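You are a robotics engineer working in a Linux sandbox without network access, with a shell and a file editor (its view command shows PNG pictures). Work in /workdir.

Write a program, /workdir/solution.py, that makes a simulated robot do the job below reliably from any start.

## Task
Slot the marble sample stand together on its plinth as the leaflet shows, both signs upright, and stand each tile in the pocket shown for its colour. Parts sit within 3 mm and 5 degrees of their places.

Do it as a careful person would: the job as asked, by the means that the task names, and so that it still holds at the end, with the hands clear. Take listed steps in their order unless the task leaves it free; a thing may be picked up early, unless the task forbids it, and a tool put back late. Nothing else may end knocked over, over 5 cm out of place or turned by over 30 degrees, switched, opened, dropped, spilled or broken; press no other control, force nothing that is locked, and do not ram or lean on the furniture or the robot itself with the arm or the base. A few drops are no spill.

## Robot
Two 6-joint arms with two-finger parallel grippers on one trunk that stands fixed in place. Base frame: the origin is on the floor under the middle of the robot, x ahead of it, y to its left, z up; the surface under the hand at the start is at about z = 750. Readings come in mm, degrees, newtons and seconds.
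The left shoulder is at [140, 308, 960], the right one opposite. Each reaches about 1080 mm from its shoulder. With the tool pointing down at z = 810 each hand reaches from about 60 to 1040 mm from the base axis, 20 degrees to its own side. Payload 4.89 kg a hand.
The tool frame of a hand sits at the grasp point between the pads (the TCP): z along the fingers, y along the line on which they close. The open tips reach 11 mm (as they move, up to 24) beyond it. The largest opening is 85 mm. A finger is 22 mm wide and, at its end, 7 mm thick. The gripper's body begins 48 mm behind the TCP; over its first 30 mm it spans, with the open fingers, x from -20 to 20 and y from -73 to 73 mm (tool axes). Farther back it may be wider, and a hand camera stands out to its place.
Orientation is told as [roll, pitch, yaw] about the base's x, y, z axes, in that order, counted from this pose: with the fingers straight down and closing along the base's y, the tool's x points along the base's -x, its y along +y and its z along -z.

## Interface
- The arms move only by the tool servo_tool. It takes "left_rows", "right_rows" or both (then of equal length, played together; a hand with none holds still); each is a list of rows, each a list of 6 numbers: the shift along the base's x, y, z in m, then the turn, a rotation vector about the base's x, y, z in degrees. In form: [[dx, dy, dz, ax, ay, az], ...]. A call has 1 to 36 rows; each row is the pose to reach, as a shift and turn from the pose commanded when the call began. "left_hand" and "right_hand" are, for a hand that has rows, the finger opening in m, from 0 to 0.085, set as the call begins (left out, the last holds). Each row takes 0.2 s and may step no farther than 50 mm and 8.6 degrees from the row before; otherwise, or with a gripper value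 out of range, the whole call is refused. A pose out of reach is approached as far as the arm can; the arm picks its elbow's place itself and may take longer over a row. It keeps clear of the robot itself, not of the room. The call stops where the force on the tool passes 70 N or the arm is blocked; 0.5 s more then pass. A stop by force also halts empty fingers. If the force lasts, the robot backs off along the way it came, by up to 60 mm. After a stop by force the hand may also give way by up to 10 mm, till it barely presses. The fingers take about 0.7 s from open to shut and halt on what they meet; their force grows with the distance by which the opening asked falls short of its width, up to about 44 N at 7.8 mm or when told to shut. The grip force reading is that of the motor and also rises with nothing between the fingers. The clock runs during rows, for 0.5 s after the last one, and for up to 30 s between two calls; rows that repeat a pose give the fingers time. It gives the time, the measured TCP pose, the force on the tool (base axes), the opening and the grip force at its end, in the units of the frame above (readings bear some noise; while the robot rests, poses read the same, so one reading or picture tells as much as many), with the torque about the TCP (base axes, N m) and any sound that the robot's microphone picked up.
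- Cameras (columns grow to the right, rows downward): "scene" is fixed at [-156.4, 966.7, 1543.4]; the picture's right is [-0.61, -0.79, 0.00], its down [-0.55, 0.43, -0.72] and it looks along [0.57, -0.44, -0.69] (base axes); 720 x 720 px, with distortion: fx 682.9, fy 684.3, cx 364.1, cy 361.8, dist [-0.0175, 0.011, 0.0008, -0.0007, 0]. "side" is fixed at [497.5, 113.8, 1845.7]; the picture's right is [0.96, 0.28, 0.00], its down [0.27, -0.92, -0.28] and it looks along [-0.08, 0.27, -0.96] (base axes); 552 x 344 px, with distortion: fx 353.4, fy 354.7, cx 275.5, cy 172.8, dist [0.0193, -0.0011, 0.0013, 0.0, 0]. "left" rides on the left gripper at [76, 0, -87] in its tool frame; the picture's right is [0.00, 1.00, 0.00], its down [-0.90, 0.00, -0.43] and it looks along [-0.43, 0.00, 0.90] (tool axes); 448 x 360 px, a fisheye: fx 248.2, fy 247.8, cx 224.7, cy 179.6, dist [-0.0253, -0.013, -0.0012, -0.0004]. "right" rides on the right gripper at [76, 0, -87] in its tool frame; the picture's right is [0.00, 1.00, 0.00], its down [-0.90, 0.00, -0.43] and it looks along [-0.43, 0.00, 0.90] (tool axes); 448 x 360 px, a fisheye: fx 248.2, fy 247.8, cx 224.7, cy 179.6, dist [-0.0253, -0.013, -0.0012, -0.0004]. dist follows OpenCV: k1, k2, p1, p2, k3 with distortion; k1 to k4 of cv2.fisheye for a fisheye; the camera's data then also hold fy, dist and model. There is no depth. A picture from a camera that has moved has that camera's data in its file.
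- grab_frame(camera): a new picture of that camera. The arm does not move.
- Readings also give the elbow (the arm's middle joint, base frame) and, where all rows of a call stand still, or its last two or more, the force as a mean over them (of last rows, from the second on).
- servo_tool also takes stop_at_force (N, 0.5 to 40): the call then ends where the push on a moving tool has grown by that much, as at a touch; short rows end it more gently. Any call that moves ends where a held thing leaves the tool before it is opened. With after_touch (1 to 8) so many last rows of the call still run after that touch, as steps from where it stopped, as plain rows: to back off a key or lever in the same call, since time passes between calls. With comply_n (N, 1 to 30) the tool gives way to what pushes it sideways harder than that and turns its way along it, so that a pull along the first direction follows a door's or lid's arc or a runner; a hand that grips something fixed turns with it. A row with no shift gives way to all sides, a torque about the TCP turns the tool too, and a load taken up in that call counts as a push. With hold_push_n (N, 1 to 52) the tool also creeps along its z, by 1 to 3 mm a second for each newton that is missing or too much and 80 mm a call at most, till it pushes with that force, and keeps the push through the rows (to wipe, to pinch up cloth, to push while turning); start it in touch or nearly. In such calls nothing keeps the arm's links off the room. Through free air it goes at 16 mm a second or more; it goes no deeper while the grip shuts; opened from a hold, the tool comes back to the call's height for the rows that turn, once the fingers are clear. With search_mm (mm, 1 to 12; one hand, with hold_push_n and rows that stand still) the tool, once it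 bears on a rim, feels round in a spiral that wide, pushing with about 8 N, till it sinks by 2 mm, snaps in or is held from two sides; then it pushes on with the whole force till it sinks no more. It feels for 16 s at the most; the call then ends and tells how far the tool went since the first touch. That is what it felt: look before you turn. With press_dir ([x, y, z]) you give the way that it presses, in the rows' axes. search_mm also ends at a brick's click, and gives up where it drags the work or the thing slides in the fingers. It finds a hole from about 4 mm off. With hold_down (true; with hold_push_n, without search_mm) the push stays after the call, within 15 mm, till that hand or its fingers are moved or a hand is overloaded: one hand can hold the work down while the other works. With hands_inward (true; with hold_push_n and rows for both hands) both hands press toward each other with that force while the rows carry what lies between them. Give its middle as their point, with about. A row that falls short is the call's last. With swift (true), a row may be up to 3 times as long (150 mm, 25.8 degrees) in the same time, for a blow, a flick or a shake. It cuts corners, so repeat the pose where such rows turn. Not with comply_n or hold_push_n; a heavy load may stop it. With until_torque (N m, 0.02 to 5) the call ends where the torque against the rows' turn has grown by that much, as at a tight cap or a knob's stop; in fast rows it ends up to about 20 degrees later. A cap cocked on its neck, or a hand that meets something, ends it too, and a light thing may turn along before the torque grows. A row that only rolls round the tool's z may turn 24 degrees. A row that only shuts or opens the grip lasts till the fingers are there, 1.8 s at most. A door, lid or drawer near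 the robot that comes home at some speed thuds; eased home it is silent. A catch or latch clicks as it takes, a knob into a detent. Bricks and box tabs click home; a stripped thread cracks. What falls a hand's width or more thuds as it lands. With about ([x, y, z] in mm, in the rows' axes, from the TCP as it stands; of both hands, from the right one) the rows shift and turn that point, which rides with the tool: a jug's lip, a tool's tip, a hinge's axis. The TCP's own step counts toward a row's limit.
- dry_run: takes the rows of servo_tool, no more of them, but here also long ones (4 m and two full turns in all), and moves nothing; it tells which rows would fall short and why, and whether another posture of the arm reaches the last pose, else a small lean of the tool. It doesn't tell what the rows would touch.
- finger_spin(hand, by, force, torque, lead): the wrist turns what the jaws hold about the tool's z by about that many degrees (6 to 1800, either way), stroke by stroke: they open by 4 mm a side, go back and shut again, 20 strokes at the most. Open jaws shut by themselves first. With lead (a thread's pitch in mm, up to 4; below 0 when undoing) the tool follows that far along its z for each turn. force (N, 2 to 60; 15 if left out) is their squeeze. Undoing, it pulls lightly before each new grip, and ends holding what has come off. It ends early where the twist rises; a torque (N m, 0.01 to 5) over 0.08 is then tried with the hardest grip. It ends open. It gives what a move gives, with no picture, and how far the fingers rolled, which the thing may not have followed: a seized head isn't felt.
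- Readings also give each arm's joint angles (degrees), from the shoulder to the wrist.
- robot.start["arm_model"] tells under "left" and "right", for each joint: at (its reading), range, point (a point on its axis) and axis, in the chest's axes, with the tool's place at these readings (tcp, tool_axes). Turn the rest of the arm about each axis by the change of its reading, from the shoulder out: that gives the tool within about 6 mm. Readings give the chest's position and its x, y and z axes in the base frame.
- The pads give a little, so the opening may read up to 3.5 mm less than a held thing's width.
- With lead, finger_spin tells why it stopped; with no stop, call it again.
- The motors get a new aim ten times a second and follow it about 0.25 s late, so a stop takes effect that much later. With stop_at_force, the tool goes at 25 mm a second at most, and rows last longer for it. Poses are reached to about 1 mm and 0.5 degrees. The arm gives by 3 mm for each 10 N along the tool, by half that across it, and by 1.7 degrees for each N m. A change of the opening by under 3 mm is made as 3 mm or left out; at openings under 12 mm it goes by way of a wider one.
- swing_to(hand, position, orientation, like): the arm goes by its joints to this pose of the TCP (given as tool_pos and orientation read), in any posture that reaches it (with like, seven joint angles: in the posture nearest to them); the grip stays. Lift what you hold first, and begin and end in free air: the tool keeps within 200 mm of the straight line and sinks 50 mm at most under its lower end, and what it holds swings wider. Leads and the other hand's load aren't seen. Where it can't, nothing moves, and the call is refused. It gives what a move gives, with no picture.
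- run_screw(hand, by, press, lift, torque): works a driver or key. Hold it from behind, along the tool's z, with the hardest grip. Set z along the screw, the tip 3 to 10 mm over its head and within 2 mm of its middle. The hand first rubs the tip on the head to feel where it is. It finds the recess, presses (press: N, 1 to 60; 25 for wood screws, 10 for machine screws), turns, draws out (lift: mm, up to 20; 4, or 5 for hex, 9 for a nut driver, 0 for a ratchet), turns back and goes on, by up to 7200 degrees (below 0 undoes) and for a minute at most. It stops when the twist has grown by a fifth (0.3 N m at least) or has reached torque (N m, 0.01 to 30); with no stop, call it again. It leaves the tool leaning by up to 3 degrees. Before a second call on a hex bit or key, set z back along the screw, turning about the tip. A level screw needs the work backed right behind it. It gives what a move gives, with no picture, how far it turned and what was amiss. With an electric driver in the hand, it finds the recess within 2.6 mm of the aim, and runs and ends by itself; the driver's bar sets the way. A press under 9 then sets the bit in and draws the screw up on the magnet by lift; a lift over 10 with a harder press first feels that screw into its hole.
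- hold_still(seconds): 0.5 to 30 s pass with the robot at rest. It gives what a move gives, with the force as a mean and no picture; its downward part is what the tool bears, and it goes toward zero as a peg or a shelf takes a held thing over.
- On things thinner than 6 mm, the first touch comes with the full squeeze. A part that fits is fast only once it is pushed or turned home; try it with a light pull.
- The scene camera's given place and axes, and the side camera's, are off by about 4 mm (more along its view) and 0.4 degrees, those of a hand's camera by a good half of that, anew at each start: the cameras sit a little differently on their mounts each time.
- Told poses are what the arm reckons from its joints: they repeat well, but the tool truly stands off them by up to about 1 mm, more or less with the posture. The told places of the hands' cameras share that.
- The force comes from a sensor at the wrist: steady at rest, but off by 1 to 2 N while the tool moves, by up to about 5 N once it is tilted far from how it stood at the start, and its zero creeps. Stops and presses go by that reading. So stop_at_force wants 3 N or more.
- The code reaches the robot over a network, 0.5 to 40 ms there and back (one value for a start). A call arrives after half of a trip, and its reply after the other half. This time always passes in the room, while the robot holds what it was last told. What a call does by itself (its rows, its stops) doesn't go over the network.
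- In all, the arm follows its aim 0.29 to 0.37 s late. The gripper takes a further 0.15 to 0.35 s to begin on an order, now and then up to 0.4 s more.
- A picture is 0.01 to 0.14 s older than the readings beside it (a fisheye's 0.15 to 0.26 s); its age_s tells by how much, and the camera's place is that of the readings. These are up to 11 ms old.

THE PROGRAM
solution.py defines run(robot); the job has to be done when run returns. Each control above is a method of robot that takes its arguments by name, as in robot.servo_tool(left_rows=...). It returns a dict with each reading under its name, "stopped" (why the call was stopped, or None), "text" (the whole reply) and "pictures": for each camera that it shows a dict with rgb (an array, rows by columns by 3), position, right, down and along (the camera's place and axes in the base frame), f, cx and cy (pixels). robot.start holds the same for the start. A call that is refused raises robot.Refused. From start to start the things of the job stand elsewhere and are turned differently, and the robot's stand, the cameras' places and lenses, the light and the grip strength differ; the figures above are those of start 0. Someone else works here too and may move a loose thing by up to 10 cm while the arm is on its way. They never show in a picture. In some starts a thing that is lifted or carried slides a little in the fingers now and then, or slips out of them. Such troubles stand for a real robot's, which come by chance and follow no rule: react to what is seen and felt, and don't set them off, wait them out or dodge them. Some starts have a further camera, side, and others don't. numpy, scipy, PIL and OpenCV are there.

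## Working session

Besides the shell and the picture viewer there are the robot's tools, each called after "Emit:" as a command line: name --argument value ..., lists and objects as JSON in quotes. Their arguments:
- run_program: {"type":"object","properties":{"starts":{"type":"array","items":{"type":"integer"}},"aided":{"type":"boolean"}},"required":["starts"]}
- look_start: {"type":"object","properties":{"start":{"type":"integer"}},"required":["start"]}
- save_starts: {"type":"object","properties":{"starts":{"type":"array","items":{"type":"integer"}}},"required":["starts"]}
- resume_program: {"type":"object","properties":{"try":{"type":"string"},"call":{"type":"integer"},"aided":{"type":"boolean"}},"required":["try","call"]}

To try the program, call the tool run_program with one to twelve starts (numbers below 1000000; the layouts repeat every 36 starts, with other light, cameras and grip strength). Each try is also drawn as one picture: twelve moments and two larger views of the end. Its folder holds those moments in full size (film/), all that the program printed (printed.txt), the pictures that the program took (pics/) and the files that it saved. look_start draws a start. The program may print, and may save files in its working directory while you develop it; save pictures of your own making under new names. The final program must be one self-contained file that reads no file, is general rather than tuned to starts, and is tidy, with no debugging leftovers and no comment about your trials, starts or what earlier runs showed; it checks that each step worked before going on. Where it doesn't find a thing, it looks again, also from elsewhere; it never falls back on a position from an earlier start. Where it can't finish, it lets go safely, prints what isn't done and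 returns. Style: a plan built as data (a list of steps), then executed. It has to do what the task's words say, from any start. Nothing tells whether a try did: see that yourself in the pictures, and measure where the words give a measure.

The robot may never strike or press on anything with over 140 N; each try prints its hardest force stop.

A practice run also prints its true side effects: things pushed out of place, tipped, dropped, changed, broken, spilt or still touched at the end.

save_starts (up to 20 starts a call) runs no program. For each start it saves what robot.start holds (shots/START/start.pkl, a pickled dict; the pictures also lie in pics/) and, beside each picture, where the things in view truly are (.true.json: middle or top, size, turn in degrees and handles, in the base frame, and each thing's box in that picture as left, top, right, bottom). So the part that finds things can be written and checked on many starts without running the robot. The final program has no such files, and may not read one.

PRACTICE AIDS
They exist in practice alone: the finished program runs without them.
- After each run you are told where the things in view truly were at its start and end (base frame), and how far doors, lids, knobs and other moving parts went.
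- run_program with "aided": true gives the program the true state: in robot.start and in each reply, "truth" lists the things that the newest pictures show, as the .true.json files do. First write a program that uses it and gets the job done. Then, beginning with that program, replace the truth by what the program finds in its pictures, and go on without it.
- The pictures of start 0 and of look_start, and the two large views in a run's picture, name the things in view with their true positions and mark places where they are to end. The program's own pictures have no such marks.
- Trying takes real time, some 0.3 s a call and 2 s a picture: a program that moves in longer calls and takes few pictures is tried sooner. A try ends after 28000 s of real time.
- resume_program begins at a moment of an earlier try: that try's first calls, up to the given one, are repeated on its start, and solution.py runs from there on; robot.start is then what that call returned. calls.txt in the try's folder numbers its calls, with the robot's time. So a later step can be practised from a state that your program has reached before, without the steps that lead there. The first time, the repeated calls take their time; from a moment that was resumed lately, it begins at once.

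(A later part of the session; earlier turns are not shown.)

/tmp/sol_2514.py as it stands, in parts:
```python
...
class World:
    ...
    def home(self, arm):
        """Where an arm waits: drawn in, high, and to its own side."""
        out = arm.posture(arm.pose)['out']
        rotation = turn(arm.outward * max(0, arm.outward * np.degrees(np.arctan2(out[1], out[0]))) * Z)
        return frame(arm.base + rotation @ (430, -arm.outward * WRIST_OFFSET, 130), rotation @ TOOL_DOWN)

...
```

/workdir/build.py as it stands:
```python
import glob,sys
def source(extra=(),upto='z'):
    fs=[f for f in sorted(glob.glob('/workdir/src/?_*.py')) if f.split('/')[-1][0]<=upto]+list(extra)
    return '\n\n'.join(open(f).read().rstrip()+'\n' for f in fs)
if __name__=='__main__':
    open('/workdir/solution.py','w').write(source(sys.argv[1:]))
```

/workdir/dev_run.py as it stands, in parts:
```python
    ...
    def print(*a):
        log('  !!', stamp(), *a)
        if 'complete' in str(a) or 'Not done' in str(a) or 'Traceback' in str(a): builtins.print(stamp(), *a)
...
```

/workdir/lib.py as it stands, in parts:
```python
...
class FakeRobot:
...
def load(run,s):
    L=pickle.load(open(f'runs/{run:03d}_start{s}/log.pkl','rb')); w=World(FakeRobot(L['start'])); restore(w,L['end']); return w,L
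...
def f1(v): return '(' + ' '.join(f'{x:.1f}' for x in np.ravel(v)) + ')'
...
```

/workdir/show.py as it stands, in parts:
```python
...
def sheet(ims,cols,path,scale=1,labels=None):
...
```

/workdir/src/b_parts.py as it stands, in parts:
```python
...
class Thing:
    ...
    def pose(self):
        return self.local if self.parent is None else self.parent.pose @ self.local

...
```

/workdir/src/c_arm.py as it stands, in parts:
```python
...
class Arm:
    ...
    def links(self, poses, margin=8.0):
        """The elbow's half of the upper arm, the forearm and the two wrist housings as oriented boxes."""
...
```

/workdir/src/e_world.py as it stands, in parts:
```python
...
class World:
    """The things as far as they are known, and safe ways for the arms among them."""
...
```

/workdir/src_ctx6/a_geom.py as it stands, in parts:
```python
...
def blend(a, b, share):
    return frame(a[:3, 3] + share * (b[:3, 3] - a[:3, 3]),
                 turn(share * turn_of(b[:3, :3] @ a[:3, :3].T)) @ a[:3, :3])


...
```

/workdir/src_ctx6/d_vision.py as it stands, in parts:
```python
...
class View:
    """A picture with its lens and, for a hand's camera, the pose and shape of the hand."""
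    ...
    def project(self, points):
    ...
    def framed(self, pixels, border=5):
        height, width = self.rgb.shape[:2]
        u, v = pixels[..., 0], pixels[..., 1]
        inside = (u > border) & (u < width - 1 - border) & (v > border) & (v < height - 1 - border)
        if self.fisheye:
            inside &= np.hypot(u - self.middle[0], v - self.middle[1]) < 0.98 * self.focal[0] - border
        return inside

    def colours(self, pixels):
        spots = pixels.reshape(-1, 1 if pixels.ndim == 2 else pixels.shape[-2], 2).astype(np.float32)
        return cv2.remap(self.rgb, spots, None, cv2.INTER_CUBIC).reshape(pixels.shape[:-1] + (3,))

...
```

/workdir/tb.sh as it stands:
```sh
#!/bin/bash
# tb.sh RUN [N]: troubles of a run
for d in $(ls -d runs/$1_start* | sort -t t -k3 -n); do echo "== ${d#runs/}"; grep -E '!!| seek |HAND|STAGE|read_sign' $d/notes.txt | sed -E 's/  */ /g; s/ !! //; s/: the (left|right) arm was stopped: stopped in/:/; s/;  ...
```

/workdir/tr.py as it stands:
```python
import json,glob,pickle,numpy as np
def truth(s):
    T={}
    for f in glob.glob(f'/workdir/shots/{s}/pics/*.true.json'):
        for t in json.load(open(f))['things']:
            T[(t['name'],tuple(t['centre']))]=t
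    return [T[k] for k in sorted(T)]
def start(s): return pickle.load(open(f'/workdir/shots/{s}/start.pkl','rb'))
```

Emit:
run_program --starts '[4,6,8,10,12,13,15,16,18,20,21,22]' --aided true

```text
start 4: the program ran to its end; ended at 631 s after 357 calls; force stops 0; side effects: none; picture: runs/015_start4/film.png
truly, at the start (base frame, mm): slate plinth middle [458.0, 555.0, 760.0], turned -100.0 degrees; stepped side middle [493.0, 945.0, 829.0], turned -90.0 degrees; stepped side middle [463.0, 161.0, 829.0], turned -90.0 degrees; sample rail middle [313.0, 845.0, 774.0], turned -90.0 degrees; white marble tile middle [497.0, 336.0, 784.0], turned -90.0 degrees; pink marble tile middle [438.0, 865.0, 784.0], turned -90.0 degrees; yellow marble tile middle [438.0, 241.0, 784.0], turned -90.0 degrees; sample rail middle [370.0, 845.0, 774.0], turned -90.0 degrees; red marble tile middle [508.0, 770.0, 784.0], turned -90.0 degrees; green marble tile middle [377.0, 336.0, 784.0], turned -90.0 degrees; blue marble tile middle [508.0, 865.0, 784.0], turned -90.0 degrees; sample rail middle [331.0, 160.0, 774.0], turned -88.0 degrees; orange marble tile middle [498.0, 241.0, 784.0], turned -90.0 degrees; purple marble tile middle [437.0, 336.0, 784.0], turned -90.0 degrees; black marble tile middle [438.0, 770.0, 784.0], turned -90.0 degrees; header sign middle [563.0, 262.0, 779.0], turned -90.0 degrees
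truly, at the end (base frame, mm): slate plinth middle [458.0, 555.0, 760.0], turned -100.0 degrees; stepped side middle [483.0, 660.0, 833.0], turned -100.0 degrees; stepped side middle [445.0, 447.0, 833.0], turned -100.0 degrees; sample rail middle [491.0, 548.0, 835.0], turned 80.0 degrees; white marble tile middle [432.0, 626.0, 816.0], turned -100.0 degrees; pink marble tile middle [421.0, 561.0, 816.0], turned 80.0 degrees; yellow marble tile middle [409.0, 496.0, 816.0], turned -100.0 degrees; sample rail middle [420.0, 561.0, 787.0], turned 80.0 degrees; red marble tile middle [468.0, 619.0, 840.0], turned 80.0 degrees; green marble tile middle [456.0, 555.0, 840.0], turned -100.0 degrees; blue marble tile middle [445.0, 489.0, 840.0], turned 80.0 degrees; sample rail middle [456.0, 555.0, 811.0], turned 80.0 degrees; orange marble tile middle [503.0, 613.0, 864.0], turned -100.0 degrees; purple marble tile middle [492.0, 549.0, 864.0], turned -100.0 degrees; black marble tile middle [480.0, 484.0, 864.0], turned 80.0 degrees; header sign middle [516.0, 545.0, 911.0], turned -100.0 degrees
[631s #357 v107] The stand is complete.

start 6: the program ran to its end; ended at 613 s after 348 calls; force stops 0; side effects: none; picture: runs/015_start6/film.png
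truly, at the start (base frame, mm): slate plinth middle [598.0, 443.0, 760.0], turned -83.0 degrees; stepped side middle [599.0, 849.0, 829.0], turned -99.0 degrees; stepped side middle [561.0, 53.0, 829.0], turned -91.0 degrees; sample rail middle [384.0, 690.0, 774.0], turned 95.0 degrees; white marble tile middle [598.0, 228.0, 784.0], turned -91.0 degrees; pink marble tile middle [532.0, 779.0, 784.0], turned -99.0 degrees; yellow marble tile middle [537.0, 134.0, 784.0], turned -91.0 degrees; sample rail middle [462.0, 770.0, 774.0], turned -99.0 degrees; red marble tile middle [586.0, 674.0, 784.0], turned -99.0 degrees; green marble tile middle [478.0, 229.0, 784.0], turned -91.0 degrees; blue marble tile middle [601.0, 768.0, 784.0], turned -99.0 degrees; sample rail middle [374.0, 236.0, 773.0], turned -116.0 degrees; orange marble tile middle [597.0, 133.0, 784.0], turned -91.0 degrees; purple marble tile middle [538.0, 229.0, 784.0], turned -91.0 degrees; black marble tile middle [517.0, 685.0, 784.0], turned -99.0 degrees; header sign middle [662.0, 152.0, 779.0], turned -91.0 degrees
truly, at the end (base frame, mm): slate plinth middle [598.0, 443.0, 760.0], turned -83.0 degrees; stepped side middle [617.0, 337.0, 833.0], turned -83.0 degrees; stepped side middle [591.0, 551.0, 833.0], turned -83.0 degrees; sample rail middle [560.0, 438.0, 787.0], turned -83.0 degrees; white marble tile middle [552.0, 504.0, 816.0], turned -83.0 degrees; pink marble tile middle [560.0, 438.0, 816.0], turned -83.0 degrees; yellow marble tile middle [568.0, 372.0, 816.0], turned -83.0 degrees; sample rail middle [596.0, 443.0, 811.0], turned 97.0 degrees; red marble tile middle [588.0, 509.0, 840.0], turned 97.0 degrees; green marble tile middle [596.0, 443.0, 840.0], turned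 -83.0 degrees; blue marble tile middle [604.0, 378.0, 840.0], turned 97.0 degrees; sample rail middle [631.0, 448.0, 835.0], turned -83.0 degrees; orange marble tile middle [623.0, 513.0, 864.0], turned -83.0 degrees; purple marble tile middle [631.0, 447.0, 864.0], turned -83.0 degrees; black marble tile middle [640.0, 382.0, 864.0], turned 97.0 degrees; header sign middle [656.0, 450.0, 911.0], turned -83.0 degrees
[613s #348 v106] The stand is complete.

start 8: the program ran to its end; ended at 661 s after 369 calls; force stops 0; side effects: none; picture: runs/015_start8/film.png
truly, at the start (base frame, mm): slate plinth middle [495.0, 451.0, 760.0], turned -103.0 degrees; stepped side middle [535.0, 848.0, 829.0], turned -88.0 degrees; stepped side middle [508.0, 55.0, 829.0], turned -90.0 degrees; sample rail middle [339.0, 844.0, 774.0], turned 81.0 degrees; white marble tile middle [543.0, 230.0, 784.0], turned -90.0 degrees; pink marble tile middle [483.0, 766.0, 784.0], turned -88.0 degrees; yellow marble tile middle [483.0, 135.0, 784.0], turned -90.0 degrees; sample rail middle [416.0, 743.0, 774.0], turned -88.0 degrees; red marble tile middle [557.0, 673.0, 784.0], turned -88.0 degrees; green marble tile middle [423.0, 230.0, 784.0], turned -90.0 degrees; blue marble tile middle [553.0, 768.0, 784.0], turned -88.0 degrees; sample rail middle [340.0, 144.0, 774.0], turned 70.0 degrees; orange marble tile middle [543.0, 135.0, 784.0], turned -90.0 degrees; purple marble tile middle [483.0, 230.0, 784.0], turned -90.0 degrees; black marble tile middle [487.0, 671.0, 784.0], turned -88.0 degrees; header sign middle [608.0, 155.0, 779.0], turned -90.0 degrees
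truly, at the end (base frame, mm): slate plinth middle [495.0, 451.0, 760.0], turned -103.0 degrees; stepped side middle [526.0, 555.0, 833.0], turned -103.0 degrees; stepped side middle [476.0, 344.0, 833.0], turned -103.0 degrees; sample rail middle [458.0, 460.0, 787.0], turned 77.0 degrees; white marble tile middle [473.0, 524.0, 816.0], turned -103.0 degrees; pink marble tile middle [458.0, 461.0, 816.0], turned 77.0 degrees; yellow marble tile middle [443.0, 396.0, 816.0], turned -103.0 degrees; sample rail middle [493.0, 452.0, 811.0], turned -103.0 degrees; red marble tile middle [508.0, 516.0, 840.0], turned 77.0 degrees; green marble tile middle [493.0, 452.0, 840.0], turned -103.0 degrees; blue marble tile middle [478.0, 388.0, 840.0], turned 76.0 degrees; sample rail middle [528.0, 443.0, 835.0], turned 77.0 degrees; orange marble tile middle [543.0, 507.0, 864.0], turned -103.0 degrees; purple marble tile middle [528.0, 443.0, 864.0], turned -103.0 degrees; black marble tile middle [513.0, 379.0, 864.0], turned 77.0 degrees; header sign middle [552.0, 437.0, 911.0], turned 77.0 degrees
[661s #369 v110] The stand is complete.

start 10: the program ran to its end; ended at 673 s after 380 calls; force stops 0; side effects: none; picture: runs/015_start10/film.png
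truly, at the start (base frame, mm): slate plinth middle [507.0, 501.0, 760.0], turned -86.0 degrees; stepped side middle [510.0, 908.0, 829.0], turned -83.0 degrees; stepped side middle [487.0, 92.0, 829.0], turned -93.0 degrees; sample rail middle [331.0, 677.0, 774.0], turned 88.0 degrees; white marble tile middle [532.0, 265.0, 784.0], turned -93.0 degrees; pink marble tile middle [464.0, 822.0, 784.0], turned -83.0 degrees; yellow marble tile middle [467.0, 174.0, 784.0], turned -93.0 degrees; sample rail middle [399.0, 794.0, 774.0], turned -83.0 degrees; red marble tile middle [545.0, 735.0, 784.0], turned -83.0 degrees; green marble tile middle [413.0, 272.0, 784.0], turned -93.0 degrees; blue marble tile middle [534.0, 830.0, 784.0], turned -83.0 degrees; sample rail middle [329.0, 275.0, 774.0], turned 63.0 degrees; orange marble tile middle [527.0, 170.0, 784.0], turned -93.0 degrees; purple marble tile middle [472.0, 269.0, 784.0], turned -93.0 degrees; black marble tile middle [475.0, 727.0, 784.0], turned -83.0 degrees; header sign middle [593.0, 186.0, 779.0], turned -93.0 degrees
truly, at the end (base frame, mm): slate plinth middle [507.0, 501.0, 760.0], turned -86.0 degrees; stepped side middle [506.0, 609.0, 833.0], turned -87.0 degrees; stepped side middle [520.0, 394.0, 833.0], turned -87.0 degrees; sample rail middle [468.0, 499.0, 787.0], turned 93.0 degrees; white marble tile middle [465.0, 565.0, 816.0], turned -86.0 degrees; pink marble tile middle [468.0, 499.0, 816.0], turned 93.0 degrees; yellow marble tile middle [473.0, 433.0, 816.0], turned -87.0 degrees; sample rail middle [505.0, 501.0, 811.0], turned 93.0 degrees; red marble tile middle [501.0, 567.0, 840.0], turned 93.0 degrees; green marble tile middle [505.0, 501.0, 840.0], turned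 -86.0 degrees; blue marble tile middle [509.0, 436.0, 840.0], turned 93.0 degrees; sample rail middle [541.0, 503.0, 835.0], turned 93.0 degrees; orange marble tile middle [537.0, 569.0, 864.0], turned -86.0 degrees; purple marble tile middle [541.0, 503.0, 864.0], turned -87.0 degrees; black marble tile middle [545.0, 437.0, 864.0], turned 93.0 degrees; header sign middle [565.0, 504.0, 911.0], turned -87.0 degrees
[674s #380 v114] The stand is complete.

start 12: the program ran to its end; ended at 717 s after 392 calls; force stops 0; side effects: none; picture: runs/015_start12/film.png
truly, at the start (base frame, mm): slate plinth middle [757.0, -107.0, 760.0], turned -129.0 degrees; stepped side middle [1051.0, 162.0, 829.0], turned -135.0 degrees; stepped side middle [481.0, -388.0, 829.0], turned -133.0 degrees; sample rail middle [884.0, 287.0, 774.0], turned -111.0 degrees; white marble tile middle [626.0, -285.0, 784.0], turned -133.0 degrees; pink marble tile middle [955.0, 145.0, 784.0], turned -135.0 degrees; yellow marble tile middle [517.0, -313.0, 784.0], turned -133.0 degrees; sample rail middle [894.0, 179.0, 774.0], turned -135.0 degrees; red marble tile middle [937.0, 28.0, 784.0], turned -135.0 degrees; green marble tile middle [539.0, -203.0, 784.0], turned -133.0 degrees; blue marble tile middle [1005.0, 95.0, 784.0], turned -135.0 degrees; sample rail middle [447.0, -166.0, 774.0], turned -161.0 degrees; orange marble tile middle [561.0, -354.0, 784.0], turned -133.0 degrees; purple marble tile middle [582.0, -244.0, 784.0], turned -133.0 degrees; black marble tile middle [888.0, 78.0, 784.0], turned -135.0 degrees; header sign middle [622.0, -384.0, 779.0], turned -133.0 degrees
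truly, at the end (base frame, mm): slate plinth middle [757.0, -107.0, 760.0], turned -129.0 degrees; stepped side middle [693.0, -195.0, 833.0], turned -129.0 degrees; stepped side middle [830.0, -28.0, 833.0], turned -129.0 degrees; sample rail middle [755.0, -107.0, 811.0], turned 51.0 degrees; white marble tile middle [770.0, -33.0, 816.0], turned -129.0 degrees; pink marble tile middle [728.0, -84.0, 816.0], turned -129.0 degrees; yellow marble tile middle [686.0, -134.0, 816.0], turned 51.0 degrees; sample rail middle [783.0, -129.0, 835.0], turned -130.0 degrees; red marble tile middle [797.0, -56.0, 840.0], turned -129.0 degrees; green marble tile middle [755.0, -107.0, 840.0], turned 50.0 degrees; blue marble tile middle [713.0, -158.0, 840.0], turned -129.0 degrees; sample rail middle [728.0, -84.0, 787.0], turned -129.0 degrees; orange marble tile middle [825.0, -78.0, 864.0], turned 51.0 degrees; purple marble tile middle [784.0, -129.0, 864.0], turned 50.0 degrees; black marble tile middle [742.0, -180.0, 864.0], turned -130.0 degrees; header sign middle [802.0, -145.0, 911.0], turned -129.0 degrees
[717s #392 v114] The stand is complete.

start 13: the program ran to its end; ended at 730 s after 391 calls; force stops 0; side effects: none; picture: runs/015_start13/film.png
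truly, at the start (base frame, mm): slate plinth middle [741.0, -97.0, 760.0], turned -127.0 degrees; stepped side middle [1052.0, 143.0, 829.0], turned -135.0 degrees; stepped side middle [468.0, -392.0, 829.0], turned -127.0 degrees; sample rail middle [854.0, 200.0, 774.0], turned -135.0 degrees; white marble tile middle [601.0, -274.0, 784.0], turned -127.0 degrees; pink marble tile middle [957.0, 125.0, 784.0], turned -135.0 degrees; yellow marble tile middle [496.0, -313.0, 784.0], turned -127.0 degrees; sample rail middle [894.0, 159.0, 774.0], turned -135.0 degrees; red marble tile middle [939.0, 9.0, 784.0], turned -135.0 degrees; green marble tile middle [506.0, -201.0, 784.0], turned -127.0 degrees; blue marble tile middle [1006.0, 76.0, 784.0], turned -135.0 degrees; sample rail middle [417.0, -215.0, 774.0], turned 63.0 degrees; orange marble tile middle [544.0, -350.0, 784.0], turned -127.0 degrees; purple marble tile middle [554.0, -238.0, 784.0], turned -127.0 degrees; black marble tile middle [890.0, 58.0, 784.0], turned -135.0 degrees; header sign middle [608.0, -373.0, 779.0], turned -127.0 degrees
truly, at the end (base frame, mm): slate plinth middle [741.0, -97.0, 760.0], turned -127.0 degrees; stepped side middle [682.0, -188.0, 833.0], turned -127.0 degrees; stepped side middle [811.0, -14.0, 833.0], turned -127.0 degrees; sample rail middle [769.0, -117.0, 835.0], turned 53.0 degrees; white marble tile middle [750.0, -22.0, 816.0], turned 53.0 degrees; pink marble tile middle [711.0, -75.0, 816.0], turned -126.0 degrees; yellow marble tile middle [672.0, -128.0, 816.0], turned 53.0 degrees; sample rail middle [711.0, -75.0, 787.0], turned 53.0 degrees; red marble tile middle [779.0, -44.0, 840.0], turned -127.0 degrees; green marble tile middle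 [740.0, -96.0, 840.0], turned -127.0 degrees; blue marble tile middle [701.0, -149.0, 840.0], turned -126.0 degrees; sample rail middle [740.0, -96.0, 811.0], turned 53.0 degrees; orange marble tile middle [809.0, -65.0, 864.0], turned -127.0 degrees; purple marble tile middle [769.0, -117.0, 864.0], turned 54.0 degrees; black marble tile middle [730.0, -170.0, 864.0], turned -126.0 degrees; header sign middle [789.0, -132.0, 911.0], turned 54.0 degrees
[730s #391 v114] The stand is complete.

start 15: the program ran to its end; ended at 775 s after 434 calls; force stops 0; side effects: none; picture: runs/015_start15/film.png
truly, at the start (base frame, mm): slate plinth middle [453.0, 443.0, 760.0], turned -97.0 degrees; stepped side middle [481.0, 849.0, 829.0], turned -98.0 degrees; stepped side middle [448.0, 44.0, 829.0], turned -94.0 degrees; sample rail middle [290.0, 774.0, 774.0], turned -98.0 degrees; white marble tile middle [495.0, 216.0, 784.0], turned -94.0 degrees; pink marble tile middle [416.0, 777.0, 784.0], turned -98.0 degrees; yellow marble tile middle [429.0, 126.0, 784.0], turned -94.0 degrees; sample rail middle [346.0, 767.0, 774.0], turned -98.0 degrees; red marble tile middle [473.0, 674.0, 784.0], turned -98.0 degrees; green marble tile middle [375.0, 225.0, 784.0], turned -94.0 degrees; blue marble tile middle [486.0, 768.0, 784.0], turned -98.0 degrees; sample rail middle [295.0, 137.0, 774.0], turned 97.0 degrees; orange marble tile middle [488.0, 122.0, 784.0], turned -94.0 degrees; purple marble tile middle [435.0, 221.0, 784.0], turned -94.0 degrees; black marble tile middle [404.0, 683.0, 784.0], turned -98.0 degrees; header sign middle [555.0, 137.0, 779.0], turned -94.0 degrees
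truly, at the end (base frame, mm): slate plinth middle [453.0, 443.0, 760.0], turned -97.0 degrees; stepped side middle [473.0, 549.0, 833.0], turned -97.0 degrees; stepped side middle [446.0, 335.0, 833.0], turned -97.0 degrees; sample rail middle [415.0, 448.0, 787.0], turned 83.0 degrees; white marble tile middle [423.0, 513.0, 816.0], turned -97.0 degrees; pink marble tile middle [415.0, 447.0, 816.0], turned 83.0 degrees; yellow marble tile middle [407.0, 382.0, 816.0], turned -97.0 degrees; sample rail middle [451.0, 443.0, 811.0], turned 83.0 degrees; red marble tile middle [460.0, 508.0, 840.0], turned 82.0 degrees; green marble tile middle [452.0, 443.0, 840.0], turned -97.0 degrees; blue marble tile middle [443.0, 378.0, 840.0], turned 83.0 degrees; sample rail middle [487.0, 438.0, 835.0], turned 83.0 degrees; orange marble tile middle [495.0, 504.0, 864.0], turned -97.0 degrees; purple marble tile middle [487.0, 439.0, 864.0], turned -97.0 degrees; black marble tile middle [479.0, 373.0, 864.0], turned 82.0 degrees; header sign middle [512.0, 435.0, 911.0], turned 83.0 degrees
[775s #434 v130] The stand is complete.

start 16: the program ran to its end; ended at 728 s after 387 calls; force stops 0; side effects: none; picture: runs/015_start16/film.png
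truly, at the start (base frame, mm): slate plinth middle [766.0, 34.0, 760.0], turned 145.0 degrees; stepped side middle [1058.0, 341.0, 829.0], turned -140.0 degrees; stepped side middle [504.0, -214.0, 829.0], turned -135.0 degrees; sample rail middle [866.0, 414.0, 774.0], turned -140.0 degrees; white marble tile middle [653.0, -115.0, 784.0], turned -135.0 degrees; pink marble tile middle [962.0, 331.0, 784.0], turned -140.0 degrees; yellow marble tile middle [543.0, -140.0, 784.0], turned -135.0 degrees; sample rail middle [974.0, 440.0, 774.0], turned -138.0 degrees; red marble tile middle [934.0, 217.0, 784.0], turned -140.0 degrees; green marble tile middle [568.0, -30.0, 784.0], turned -135.0 degrees; blue marble tile middle [1007.0, 278.0, 784.0], turned -140.0 degrees; sample rail middle [402.0, -46.0, 773.0], turned -112.0 degrees; orange marble tile middle [585.0, -182.0, 784.0], turned -135.0 degrees; purple marble tile middle [610.0, -73.0, 784.0], turned -135.0 degrees; black marble tile middle [889.0, 270.0, 784.0], turned -140.0 degrees; header sign middle [646.0, -214.0, 779.0], turned -135.0 degrees
truly, at the end (base frame, mm): slate plinth middle [765.0, 34.0, 760.0], turned 145.0 degrees; stepped side middle [673.0, 91.0, 833.0], turned 145.0 degrees; stepped side middle [850.0, -33.0, 833.0], turned 145.0 degrees; sample rail middle [787.0, 65.0, 787.0], turned 145.0 degrees; white marble tile middle [842.0, 27.0, 816.0], turned 145.0 degrees; pink marble tile middle [788.0, 65.0, 816.0], turned -35.0 degrees; yellow marble tile middle [734.0, 103.0, 816.0], turned 145.0 degrees; sample rail middle [746.0, 6.0, 835.0], turned 145.0 degrees; red marble tile middle [821.0, -3.0, 840.0], turned 145.0 degrees; green marble tile middle [766.0, 35.0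, 840.0], turned 145.0 degrees; blue marble tile middle [713.0, 73.0, 840.0], turned 144.0 degrees; sample rail middle [767.0, 35.0, 811.0], turned -35.0 degrees; orange marble tile middle [799.0, -32.0, 864.0], turned 145.0 degrees; purple marble tile middle [745.0, 6.0, 864.0], turned -35.0 degrees; black marble tile middle [692.0, 44.0, 864.0], turned 145.0 degrees; header sign middle [731.0, -14.0, 911.0], turned -35.0 degrees
[728s #387 v114] The stand is complete.

start 18: the program ran to its end; ended at 706 s after 376 calls; force stops 0; side effects: none; picture: runs/015_start18/film.png
truly, at the start (base frame, mm): slate plinth middle [452.0, 453.0, 760.0], turned -168.0 degrees; stepped side middle [493.0, 895.0, 829.0], turned -90.0 degrees; stepped side middle [456.0, 105.0, 829.0], turned -90.0 degrees; sample rail middle [247.0, 731.0, 761.0], turned 93.0 degrees; white marble tile middle [490.0, 281.0, 784.0], turned -90.0 degrees; pink marble tile middle [438.0, 815.0, 784.0], turned -90.0 degrees; yellow marble tile middle [431.0, 185.0, 784.0], turned -90.0 degrees; sample rail middle [370.0, 795.0, 774.0], turned -90.0 degrees; red marble tile middle [508.0, 720.0, 784.0], turned -90.0 degrees; green marble tile middle [370.0, 280.0, 784.0], turned -90.0 degrees; blue marble tile middle [508.0, 815.0, 784.0], turned -90.0 degrees; sample rail middle [310.0, 204.0, 774.0], turned -90.0 degrees; orange marble tile middle [491.0, 186.0, 784.0], turned -90.0 degrees; purple marble tile middle [430.0, 280.0, 784.0], turned -90.0 degrees; black marble tile middle [438.0, 720.0, 784.0], turned -90.0 degrees; header sign middle [555.0, 206.0, 779.0], turned -90.0 degrees
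truly, at the end (base frame, mm): slate plinth middle [452.0, 453.0, 760.0], turned -168.0 degrees; stepped side middle [348.0, 425.0, 833.0], turned -168.0 degrees; stepped side middle [559.0, 470.0, 833.0], turned -168.0 degrees; sample rail middle [459.0, 421.0, 835.0], turned 12.0 degrees; white marble tile middle [509.0, 504.0, 816.0], turned -168.0 degrees; pink marble tile middle [445.0, 491.0, 816.0], turned 12.0 degrees; yellow marble tile middle [380.0, 477.0, 816.0], turned -168.0 degrees; sample rail middle [444.0, 491.0, 787.0], turned 12.0 degrees; red marble tile middle [516.0, 469.0, 840.0], turned 12.0 degrees; green marble tile middle [452.0, 455.0, 840.0], turned -168.0 degrees; blue marble tile middle [387.0, 442.0, 840.0], turned 12.0 degrees; sample rail middle [452.0, 456.0, 811.0], turned 12.0 degrees; orange marble tile middle [524.0, 435.0, 864.0], turned -168.0 degrees; purple marble tile middle [460.0, 421.0, 864.0], turned -168.0 degrees; black marble tile middle [395.0, 407.0, 864.0], turned 12.0 degrees; header sign middle [464.0, 396.0, 911.0], turned 12.0 degrees
[706s #376 v110] The stand is complete.

start 20: the program ran to its end; ended at 5 s after 3 calls; force stops 0; side effects: none; picture: runs/015_start20/film.png
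truly, at the start (base frame, mm): slate plinth middle [781.0, -70.0, 760.0], turned -136.0 degrees; stepped side middle [1087.0, 178.0, 829.0], turned -135.0 degrees; stepped side middle [499.0, -344.0, 829.0], turned -140.0 degrees; sample rail middle [772.0, 158.0, 774.0], turned 68.0 degrees; white marble tile middle [655.0, -257.0, 784.0], turned -140.0 degrees; pink marble tile middle [992.0, 161.0, 784.0], turned -135.0 degrees; yellow marble tile middle [544.0, -273.0, 784.0], turned -140.0 degrees; sample rail middle [930.0, 195.0, 774.0], turned -135.0 degrees; red marble tile middle [974.0, 44.0, 784.0], turned -135.0 degrees; green marble tile middle [577.0, -165.0, 784.0], turned -140.0 degrees; blue marble tile middle [1042.0, 111.0, 784.0], turned -135.0 degrees; sample rail middle [542.0, -75.0, 774.0], turned -146.0 degrees; orange marble tile middle [583.0, -318.0, 784.0], turned -140.0 degrees; purple marble tile middle [616.0, -211.0, 784.0], turned -140.0 degrees; black marble tile middle [925.0, 94.0, 784.0], turned -135.0 degrees; header sign middle [640.0, -355.0, 779.0], turned -140.0 degrees
truly, at the end (base frame, mm): slate plinth middle [781.0, -70.0, 760.0], turned -136.0 degrees; stepped side middle [1087.0, 178.0, 829.0], turned -135.0 degrees; stepped side middle [499.0, -344.0, 829.0], turned -140.0 degrees; sample rail middle [772.0, 158.0, 774.0], turned 68.0 degrees; white marble tile middle [655.0, -257.0, 784.0], turned -140.0 degrees; pink marble tile middle [992.0, 161.0, 784.0], turned -135.0 degrees; yellow marble tile middle [544.0, -273.0, 784.0], turned -140.0 degrees; sample rail middle [930.0, 195.0, 774.0], turned -135.0 degrees; red marble tile middle [974.0, 44.0, 784.0], turned -135.0 degrees; green marble tile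 middle [577.0, -165.0, 784.0], turned -140.0 degrees; blue marble tile middle [1042.0, 111.0, 784.0], turned -135.0 degrees; sample rail middle [542.0, -75.0, 774.0], turned -146.0 degrees; orange marble tile middle [583.0, -318.0, 784.0], turned -140.0 degrees; purple marble tile middle [616.0, -211.0, 784.0], turned -140.0 degrees; black marble tile middle [925.0, 94.0, 784.0], turned -135.0 degrees; header sign middle [640.0, -355.0, 779.0], turned -140.0 degrees
[5s #3 v-1] Not done: the whole stand

start 21: the program ran to its end; ended at 1204 s after 634 calls; force stops 0; side effects: none; picture: runs/015_start21/film.png
truly, at the start (base frame, mm): slate plinth middle [790.0, -5.0, 760.0], turned -134.0 degrees; stepped side middle [1088.0, 249.0, 829.0], turned -135.0 degrees; stepped side middle [502.0, -283.0, 829.0], turned -132.0 degrees; sample rail middle [847.0, 366.0, 761.0], turned 42.0 degrees; white marble tile middle [646.0, -177.0, 784.0], turned -132.0 degrees; pink marble tile middle [992.0, 231.0, 784.0], turned -135.0 degrees; yellow marble tile middle [538.0, -207.0, 784.0], turned -132.0 degrees; sample rail middle [930.0, 265.0, 774.0], turned -135.0 degrees; red marble tile middle [974.0, 115.0, 784.0], turned -135.0 degrees; green marble tile middle [558.0, -96.0, 784.0], turned -132.0 degrees; blue marble tile middle [1042.0, 182.0, 784.0], turned -135.0 degrees; sample rail middle [511.0, -27.0, 774.0], turned -147.0 degrees; orange marble tile middle [582.0, -247.0, 784.0], turned -132.0 degrees; purple marble tile middle [602.0, -137.0, 784.0], turned -132.0 degrees; black marble tile middle [925.0, 164.0, 784.0], turned -135.0 degrees; header sign middle [644.0, -277.0, 779.0], turned -132.0 degrees
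truly, at the end (base frame, mm): slate plinth middle [790.0, -5.0, 760.0], turned -134.0 degrees; stepped side middle [869.0, 69.0, 833.0], turned -134.0 degrees; stepped side middle [720.0, -87.0, 833.0], turned -134.0 degrees; sample rail middle [814.0, -28.0, 835.0], turned -134.0 degrees; white marble tile middle [808.0, 69.0, 816.0], turned -133.0 degrees; pink marble tile middle [763.0, 21.0, 816.0], turned 47.0 degrees; yellow marble tile middle [717.0, -27.0, 816.0], turned -134.0 degrees; sample rail middle [789.0, -3.0, 811.0], turned 46.0 degrees; red marble tile middle [835.0, 45.0, 840.0], turned -133.0 degrees; green marble tile middle [789.0, -3.0, 840.0], turned -134.0 degrees; blue marble tile middle [744.0, -51.0, 840.0], turned -133.0 degrees; sample rail middle [762.0, 21.0, 787.0], turned 47.0 degrees; orange marble tile middle [860.0, 19.0, 864.0], turned 46.0 degrees; purple marble tile middle [815.0, -28.0, 864.0], turned 46.0 degrees; black marble tile middle [769.0, -76.0, 864.0], turned -133.0 degrees; header sign middle [832.0, -45.0, 911.0], turned 46.0 degrees
[1204s #634 v193] The stand is complete.

start 22: the program ran to its end; ended at 699 s after 398 calls; force stops 0; side effects: none; picture: runs/015_start22/film.png
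truly, at the start (base frame, mm): slate plinth middle [490.0, 362.0, 760.0], turned 4.0 degrees; stepped side middle [569.0, 811.0, 829.0], turned -99.0 degrees; stepped side middle [507.0, -4.0, 829.0], turned -90.0 degrees; sample rail middle [364.0, 802.0, 774.0], turned -81.0 degrees; white marble tile middle [540.0, 171.0, 784.0], turned -90.0 degrees; pink marble tile middle [502.0, 741.0, 784.0], turned -99.0 degrees; yellow marble tile middle [481.0, 76.0, 784.0], turned -90.0 degrees; sample rail middle [422.0, 630.0, 774.0], turned 86.0 degrees; red marble tile middle [557.0, 636.0, 784.0], turned -99.0 degrees; green marble tile middle [420.0, 171.0, 784.0], turned -90.0 degrees; blue marble tile middle [572.0, 730.0, 784.0], turned -99.0 degrees; sample rail middle [346.0, 23.0, 774.0], turned 95.0 degrees; orange marble tile middle [541.0, 76.0, 784.0], turned -90.0 degrees; purple marble tile middle [480.0, 171.0, 784.0], turned -90.0 degrees; black marble tile middle [488.0, 647.0, 784.0], turned -99.0 degrees; header sign middle [606.0, 97.0, 779.0], turned -90.0 degrees
truly, at the end (base frame, mm): slate plinth middle [490.0, 362.0, 760.0], turned 4.0 degrees; stepped side middle [382.0, 360.0, 833.0], turned 4.0 degrees; stepped side middle [598.0, 376.0, 833.0], turned 4.0 degrees; sample rail middle [490.0, 360.0, 811.0], turned 4.0 degrees; white marble tile middle [427.0, 319.0, 816.0], turned 4.0 degrees; pink marble tile middle [493.0, 324.0, 816.0], turned -176.0 degrees; yellow marble tile middle [559.0, 329.0, 816.0], turned 4.0 degrees; sample rail middle [493.0, 324.0, 787.0], turned 4.0 degrees; red marble tile middle [425.0, 356.0, 840.0], turned -176.0 degrees; green marble tile middle [491.0, 361.0, 840.0], turned 4.0 degrees;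 blue marble tile middle [557.0, 366.0, 840.0], turned -176.0 degrees; sample rail middle [488.0, 396.0, 835.0], turned 4.0 degrees; orange marble tile middle [422.0, 391.0, 864.0], turned 5.0 degrees; purple marble tile middle [488.0, 396.0, 864.0], turned 4.0 degrees; black marble tile middle [554.0, 401.0, 864.0], turned -176.0 degrees; header sign middle [486.0, 421.0, 911.0], turned 4.0 degrees
[699s #398 v123] The stand is complete.
```

```bash
cd /workdir; ./tb.sh 015 30; cat runs/015_start20/notes.txt; cat runs/015_start20/calls.txt | cut -c1-300
```

```text
== 015_start4
[564s v95] yellow tile: yellow tile has slid, or its place has moved
[631s v107] The stand is complete.
== 015_start6
[613s v106] The stand is complete.
== 015_start8
[125s v18] left side: side has slid, or its place has moved
[319s v49] header sign: header sign has slid, or its place has moved
[359s v56] orange tile: orange tile has slid, or its place has moved
[661s v110] The stand is complete.
== 015_start10
[101s v14] brass plate: brass plate does not go in
[102s v14] brass plate l STAGE c1.5 w5 drop0.0
[674s v114] The stand is complete.
== 015_start12
[638s v102] pink tile l STAGE c5.8 w54 drop0.0
[717s v114] The stand is complete.
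== 015_start13
[658s v102] pink tile l STAGE c5.8 w54 drop0.0
[730s v114] The stand is complete.
== 015_start15
[266s v40] back rail: row 5 (left hand): held thing left tool
 [283s v44] seek []
[415s v65] black tile: black tile has slid, or its place has moved
[459s v68] black tile: black tile does not go in
[564s v88] blue tile: blue tile has slid, or its place has moved
[592s v94] green tile: row 4 (left hand): held thing left tool
 [612s v98] seek []
[711s v118] pink tile: row 14 (left hand): held thing left tool
 [727s v122] seek []
[775s v130] The stand is complete.
== 015_start16
[646s v102] pink tile l STAGE c5.4 w12 drop0.0
[728s v114] The stand is complete.
== 015_start18
[250s v38] back rail l STAGE c9.5 w25 drop0.0
[706s v110] The stand is complete.
== 015_start20
[2s v-1] left arm was stopped: stopped in row 4 (left hand): arm was blocked
[5s v-1] left arm was stopped: stopped in row 2 (left hand): arm was blocked (forearm on something outside)
[5s v-1] Not done: whole stand
== 015_start21
[121s v14] brass plate: row 6 (right hand): held thing left tool
 [144s v19] read_sign (0.2 0.1 0.5)(0.0 -0.1 0.0)
 [144s v19] seek []
[144s v19] brass plate l HAND c14.0 w26 drop0.0
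[161s v21] brass plate: row 7 (left hand): held thing left tool
 [186s v26] read_sign (-0.1 -0.1 -0.2)(0.0 0.1 0.0)
 [186s v26] seek []
[186s v26] brass plate l HAND c15.4 w26 drop0.0
[199s v28] brass plate: row 5 (left hand): held thing left tool
 [218s v33] read_sign (0.6 -0.0 25.8)(0.0 -179.9 -0.0)
 [218s v33] seek []
[218s v33] brass plate: no way is found to take brass plate
 [241s v38] read_sign (-0.2 0.0 0.3)(-0.0 0.2 -0.0)
 [241s v38] seek []
[241s v38] brass plate: no way is found to take brass plate
 [258s v43] read_sign (0.1 0.0 -0.2)(-0.0 -0.1 0.0)
 [258s v43] seek []
[258s v43] brass plate: no way is found to take brass plate
 [280s v48] read_sign (0.3 0.0 0.4)(-0.0 -0.0 0.0)
 [280s v48] seek []
[280s v48] brass plate l HAND c15.4 w26 drop0.0
[318s v51] brass plate r STAGE c2.1 w5 drop0.0
[430s v69] right side: side has slid, or its place has moved
[443s v72] right side: right side does not go in
[455s v75] right side: right side does not go in
[456s v75] right side r STAGE c1.7 w10 drop0.0
[530s v85] right side does not sit in its place
 [602s v99] seek []
[735s v117] back rail l STAGE c8.9 w25 drop0.0
[1124s v181] pink tile l STAGE c5.8 w54 drop0.0
== 015_start22
[118s v16] left side: row 7 (left hand): held thing left tool
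 [140s v20] seek []
[179s v26] right side l STAGE c9.0 w18 drop0.0
[195s v29] right side: side has slid, or its place has moved
[197s v29] right side l STAGE c7.4 w18 drop0.0
[214s v32] right side: side is not where it was
 [231s v36] seek []
[579s v99] green tile: green tile has slid, or its place has moved
[699s v123] The stand is complete.
   [2s #1] stopped: stopped in row 4 (left hand): the arm was blocked; the commanded pose is now the measured one
  !! [2s #1 v-1] the left arm was stopped: stopped in row 4 (left hand): the arm was blocked; the commanded pose is now the measured one
   [5s #3] stopped: stopped in row 2 (left hand): the arm was blocked (forearm on something outside); the commanded pose is now the measured one
  !! [5s #3 v-1] the left arm was stopped: stopped in row 2 (left hand): the arm was blocked (forearm on something outside); the commanded pose is now the measured one
  !! [5s #3 v-1] Not done: the whole stand
1 1.7 s servo_tool
2 3.1 s servo_tool
3 4.8 s servo_tool
```

```bash
cd /workdir && cat > _c.py <<'EOF'
from lib import *
w,L=load(15,20); st=L['start']
for k in st:
    if k.startswith(('left','right')): print(k,st[k])
for a in w.arms: print(a.name,f1(a.pose[:3,3]),f1(a.home[:3,3]),f1(a.base))
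print(list(st['pictures']))
sheet([cv2.resize(st['pictures'][n]['rgb'],None,fx=1,fy=1) for n in st['pictures'] if n in('scene','side')]+[cv2.resize(cv2.imread(sorted(glob.glob('runs/015_start20/film/*'))[-1])[...,::-1],None,fx=.8,fy=.8)],3,'v/a.png')
EOF
python _c.py; ls runs/015_start20/film; python - <<'EOF'
from lib import *
for s in range(36):
    st=tr.start(s); print(s,np.round(st['left_tool_pos']),np.round(st['left_joint angles'])[[0,1,3]],np.round(st['right_tool_pos']),np.round(st['right_joint angles'])[[0,1,3]]) if s in (1,5,9,11,12,13,16,20,21,23,24,30) else 0
EOF
```

```text
left_tool_pos [321.3, 466.9, 1113.6]
left_orientation [0.0, 0.0, 0.0]
left_contact_force [0.0, 0.0, 0.0]
left_moment [0.0, 0.0, 0.0]
left_grip_width 85.3
left_gripper_force 0.0
left_joint angles [-40.4, -37.4, 0.0, 118.9, 81.5, 90.0, -40.5]
left_elbow [-132.1, 247.1, 1297.0]
right_tool_pos [507.7, -428.2, 1087.8]
right_orientation [0.0, 0.0, 0.0]
right_contact_force [0.0, 0.0, 0.0]
right_moment [0.0, 0.0, 0.0]
right_grip_width 85.3
right_gripper_force 0.0
right_joint angles [-18.5, -8.3, 0.0, 105.7, 97.4, 90.0, -18.5]
right_elbow [4.1, -394.0, 1381.1]
left (367.5 387.9 1111.8) (459.9 285.9 1100.1) (59.9 419.9 960.1)
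right (460.0 -286.2 1099.4) (459.9 -286.1 1100.1) (59.9 -420.1 960.1)
['scene', 'right', 'left', 'side']
00_0s.png
01_0s.png
02_0s.png
03_0s.png
04_0s.png
05_0s.png
06_5s.png
07_5s.png
08_5s.png
09_5s.png
10_5s.png
11_5s.png
1 [ 601.  139. 1098.] [15. 14. 81.] [ 618. -439. 1100.] [-16.   7.  89.]
5 [ 304.  500. 1082.] [-50. -40. 124.] [ 565. -321. 1020.] [ -4.   3. 105.]
9 [ 555.   77. 1022.] [22. 15. 91.] [ 566. -434. 1059.] [-17.   1. 102.]
11 [ 314.  483. 1054.] [-45. -39. 128.] [ 576. -435. 1066.] [-17.   2.  99.]
12 [ 554.   82. 1061.] [21. 13. 87.] [ 459. -419. 1075.] [-20. -15. 113.]
13 [ 559.   31. 1081.] [26. 18. 78.] [ 477. -375. 1073.] [-12. -12. 111.]
16 [ 648.  287. 1016.] [-0. 15. 91.] [ 548. -229. 1069.] [ 7.  3. 98.]
20 [ 321.  467. 1114.] [-40. -37. 119.] [ 508. -428. 1088.] [-18.  -8. 106.]
21 [ 650.  225. 1010.] [ 6. 18. 89.] [ 505. -242. 1081.] [  6.  -4. 103.]
23 [ 308.  487. 1038.] [-47. -40. 131.] [ 681. -425. 1079.] [-13.  16.  81.]
24 [ 507.  240. 1068.] [  6.  -3. 104.] [ 531. -178. 1060.] [13.  4. 98.]
30 [ 540.  152. 1001.] [ 15.   9. 102.] [ 555. -386. 1053.] [-12.  -1. 104.]
```

View /workdir/v/a.png

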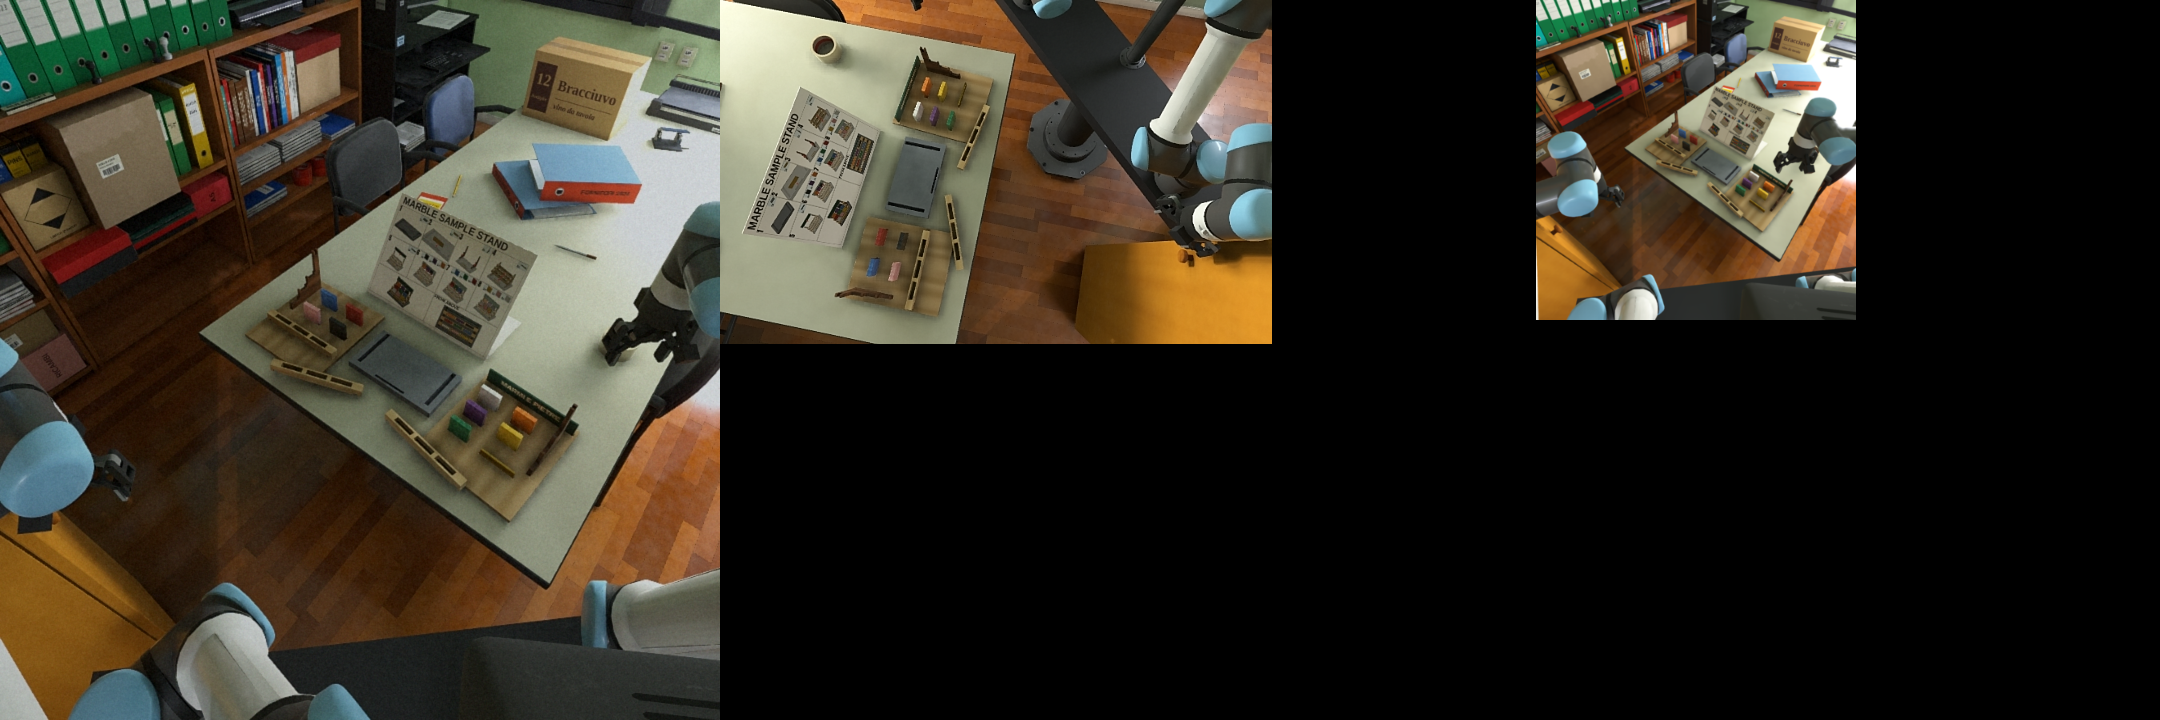

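```bash
cd /workdir && cat > _c.py <<'EOF'
from lib import *
ims=[]
for s in (20,5,11,23):
  st=tr.start(s); w=World(FakeRobot(st))
  for n in ('scene','side'):
    if n not in st['pictures']: continue
    v=View(st['pictures'][n]); res=4.
    x=np.arange(1100,-500,-res); y=np.arange(1200,-200,-res)
    P=np.stack(np.broadcast_arrays(x[:,None],y[None],0.),-1); px=v.project(P)
    im=np.clip(v.colours(px)*v.framed(px)[...,None],0,255).astype(np.uint8).copy()
    def q(p): return (int((1200-p[1])/res),int((1100-p[0])/res))
    for gx in range(-400,1100,200):
        for gy in range(0,1200,200): cv2.circle(im,q((gx,gy)),1,(255,255,255),-1)
    a=w.arms[0]; cv2.circle(im,q(a.base),18,(255,0,0),1)
    for pose,col in ((a.pose,(0,255,0)),(blend(a.pose,a.home,.4),(255,255,0)),(a.home,(0,255,255))):
        for b in a.links(pose,0):
            C=b[0]+np.array(list(itertools.product((-1,1),repeat=3)))*b[4]@b[1:4]; cv2.polylines(im,[cv2.convexHull(np.int32([q(c) for c in C]))],True,col,1)
    cv2.putText(im,f'{s} {n} {f1(v.eye)}',(5,15),0,.45,(255,255,255)); ims.append(im)
sheet(ims,4,'v/a.png')
EOF
python _c.py
```

```text
(no output)
```

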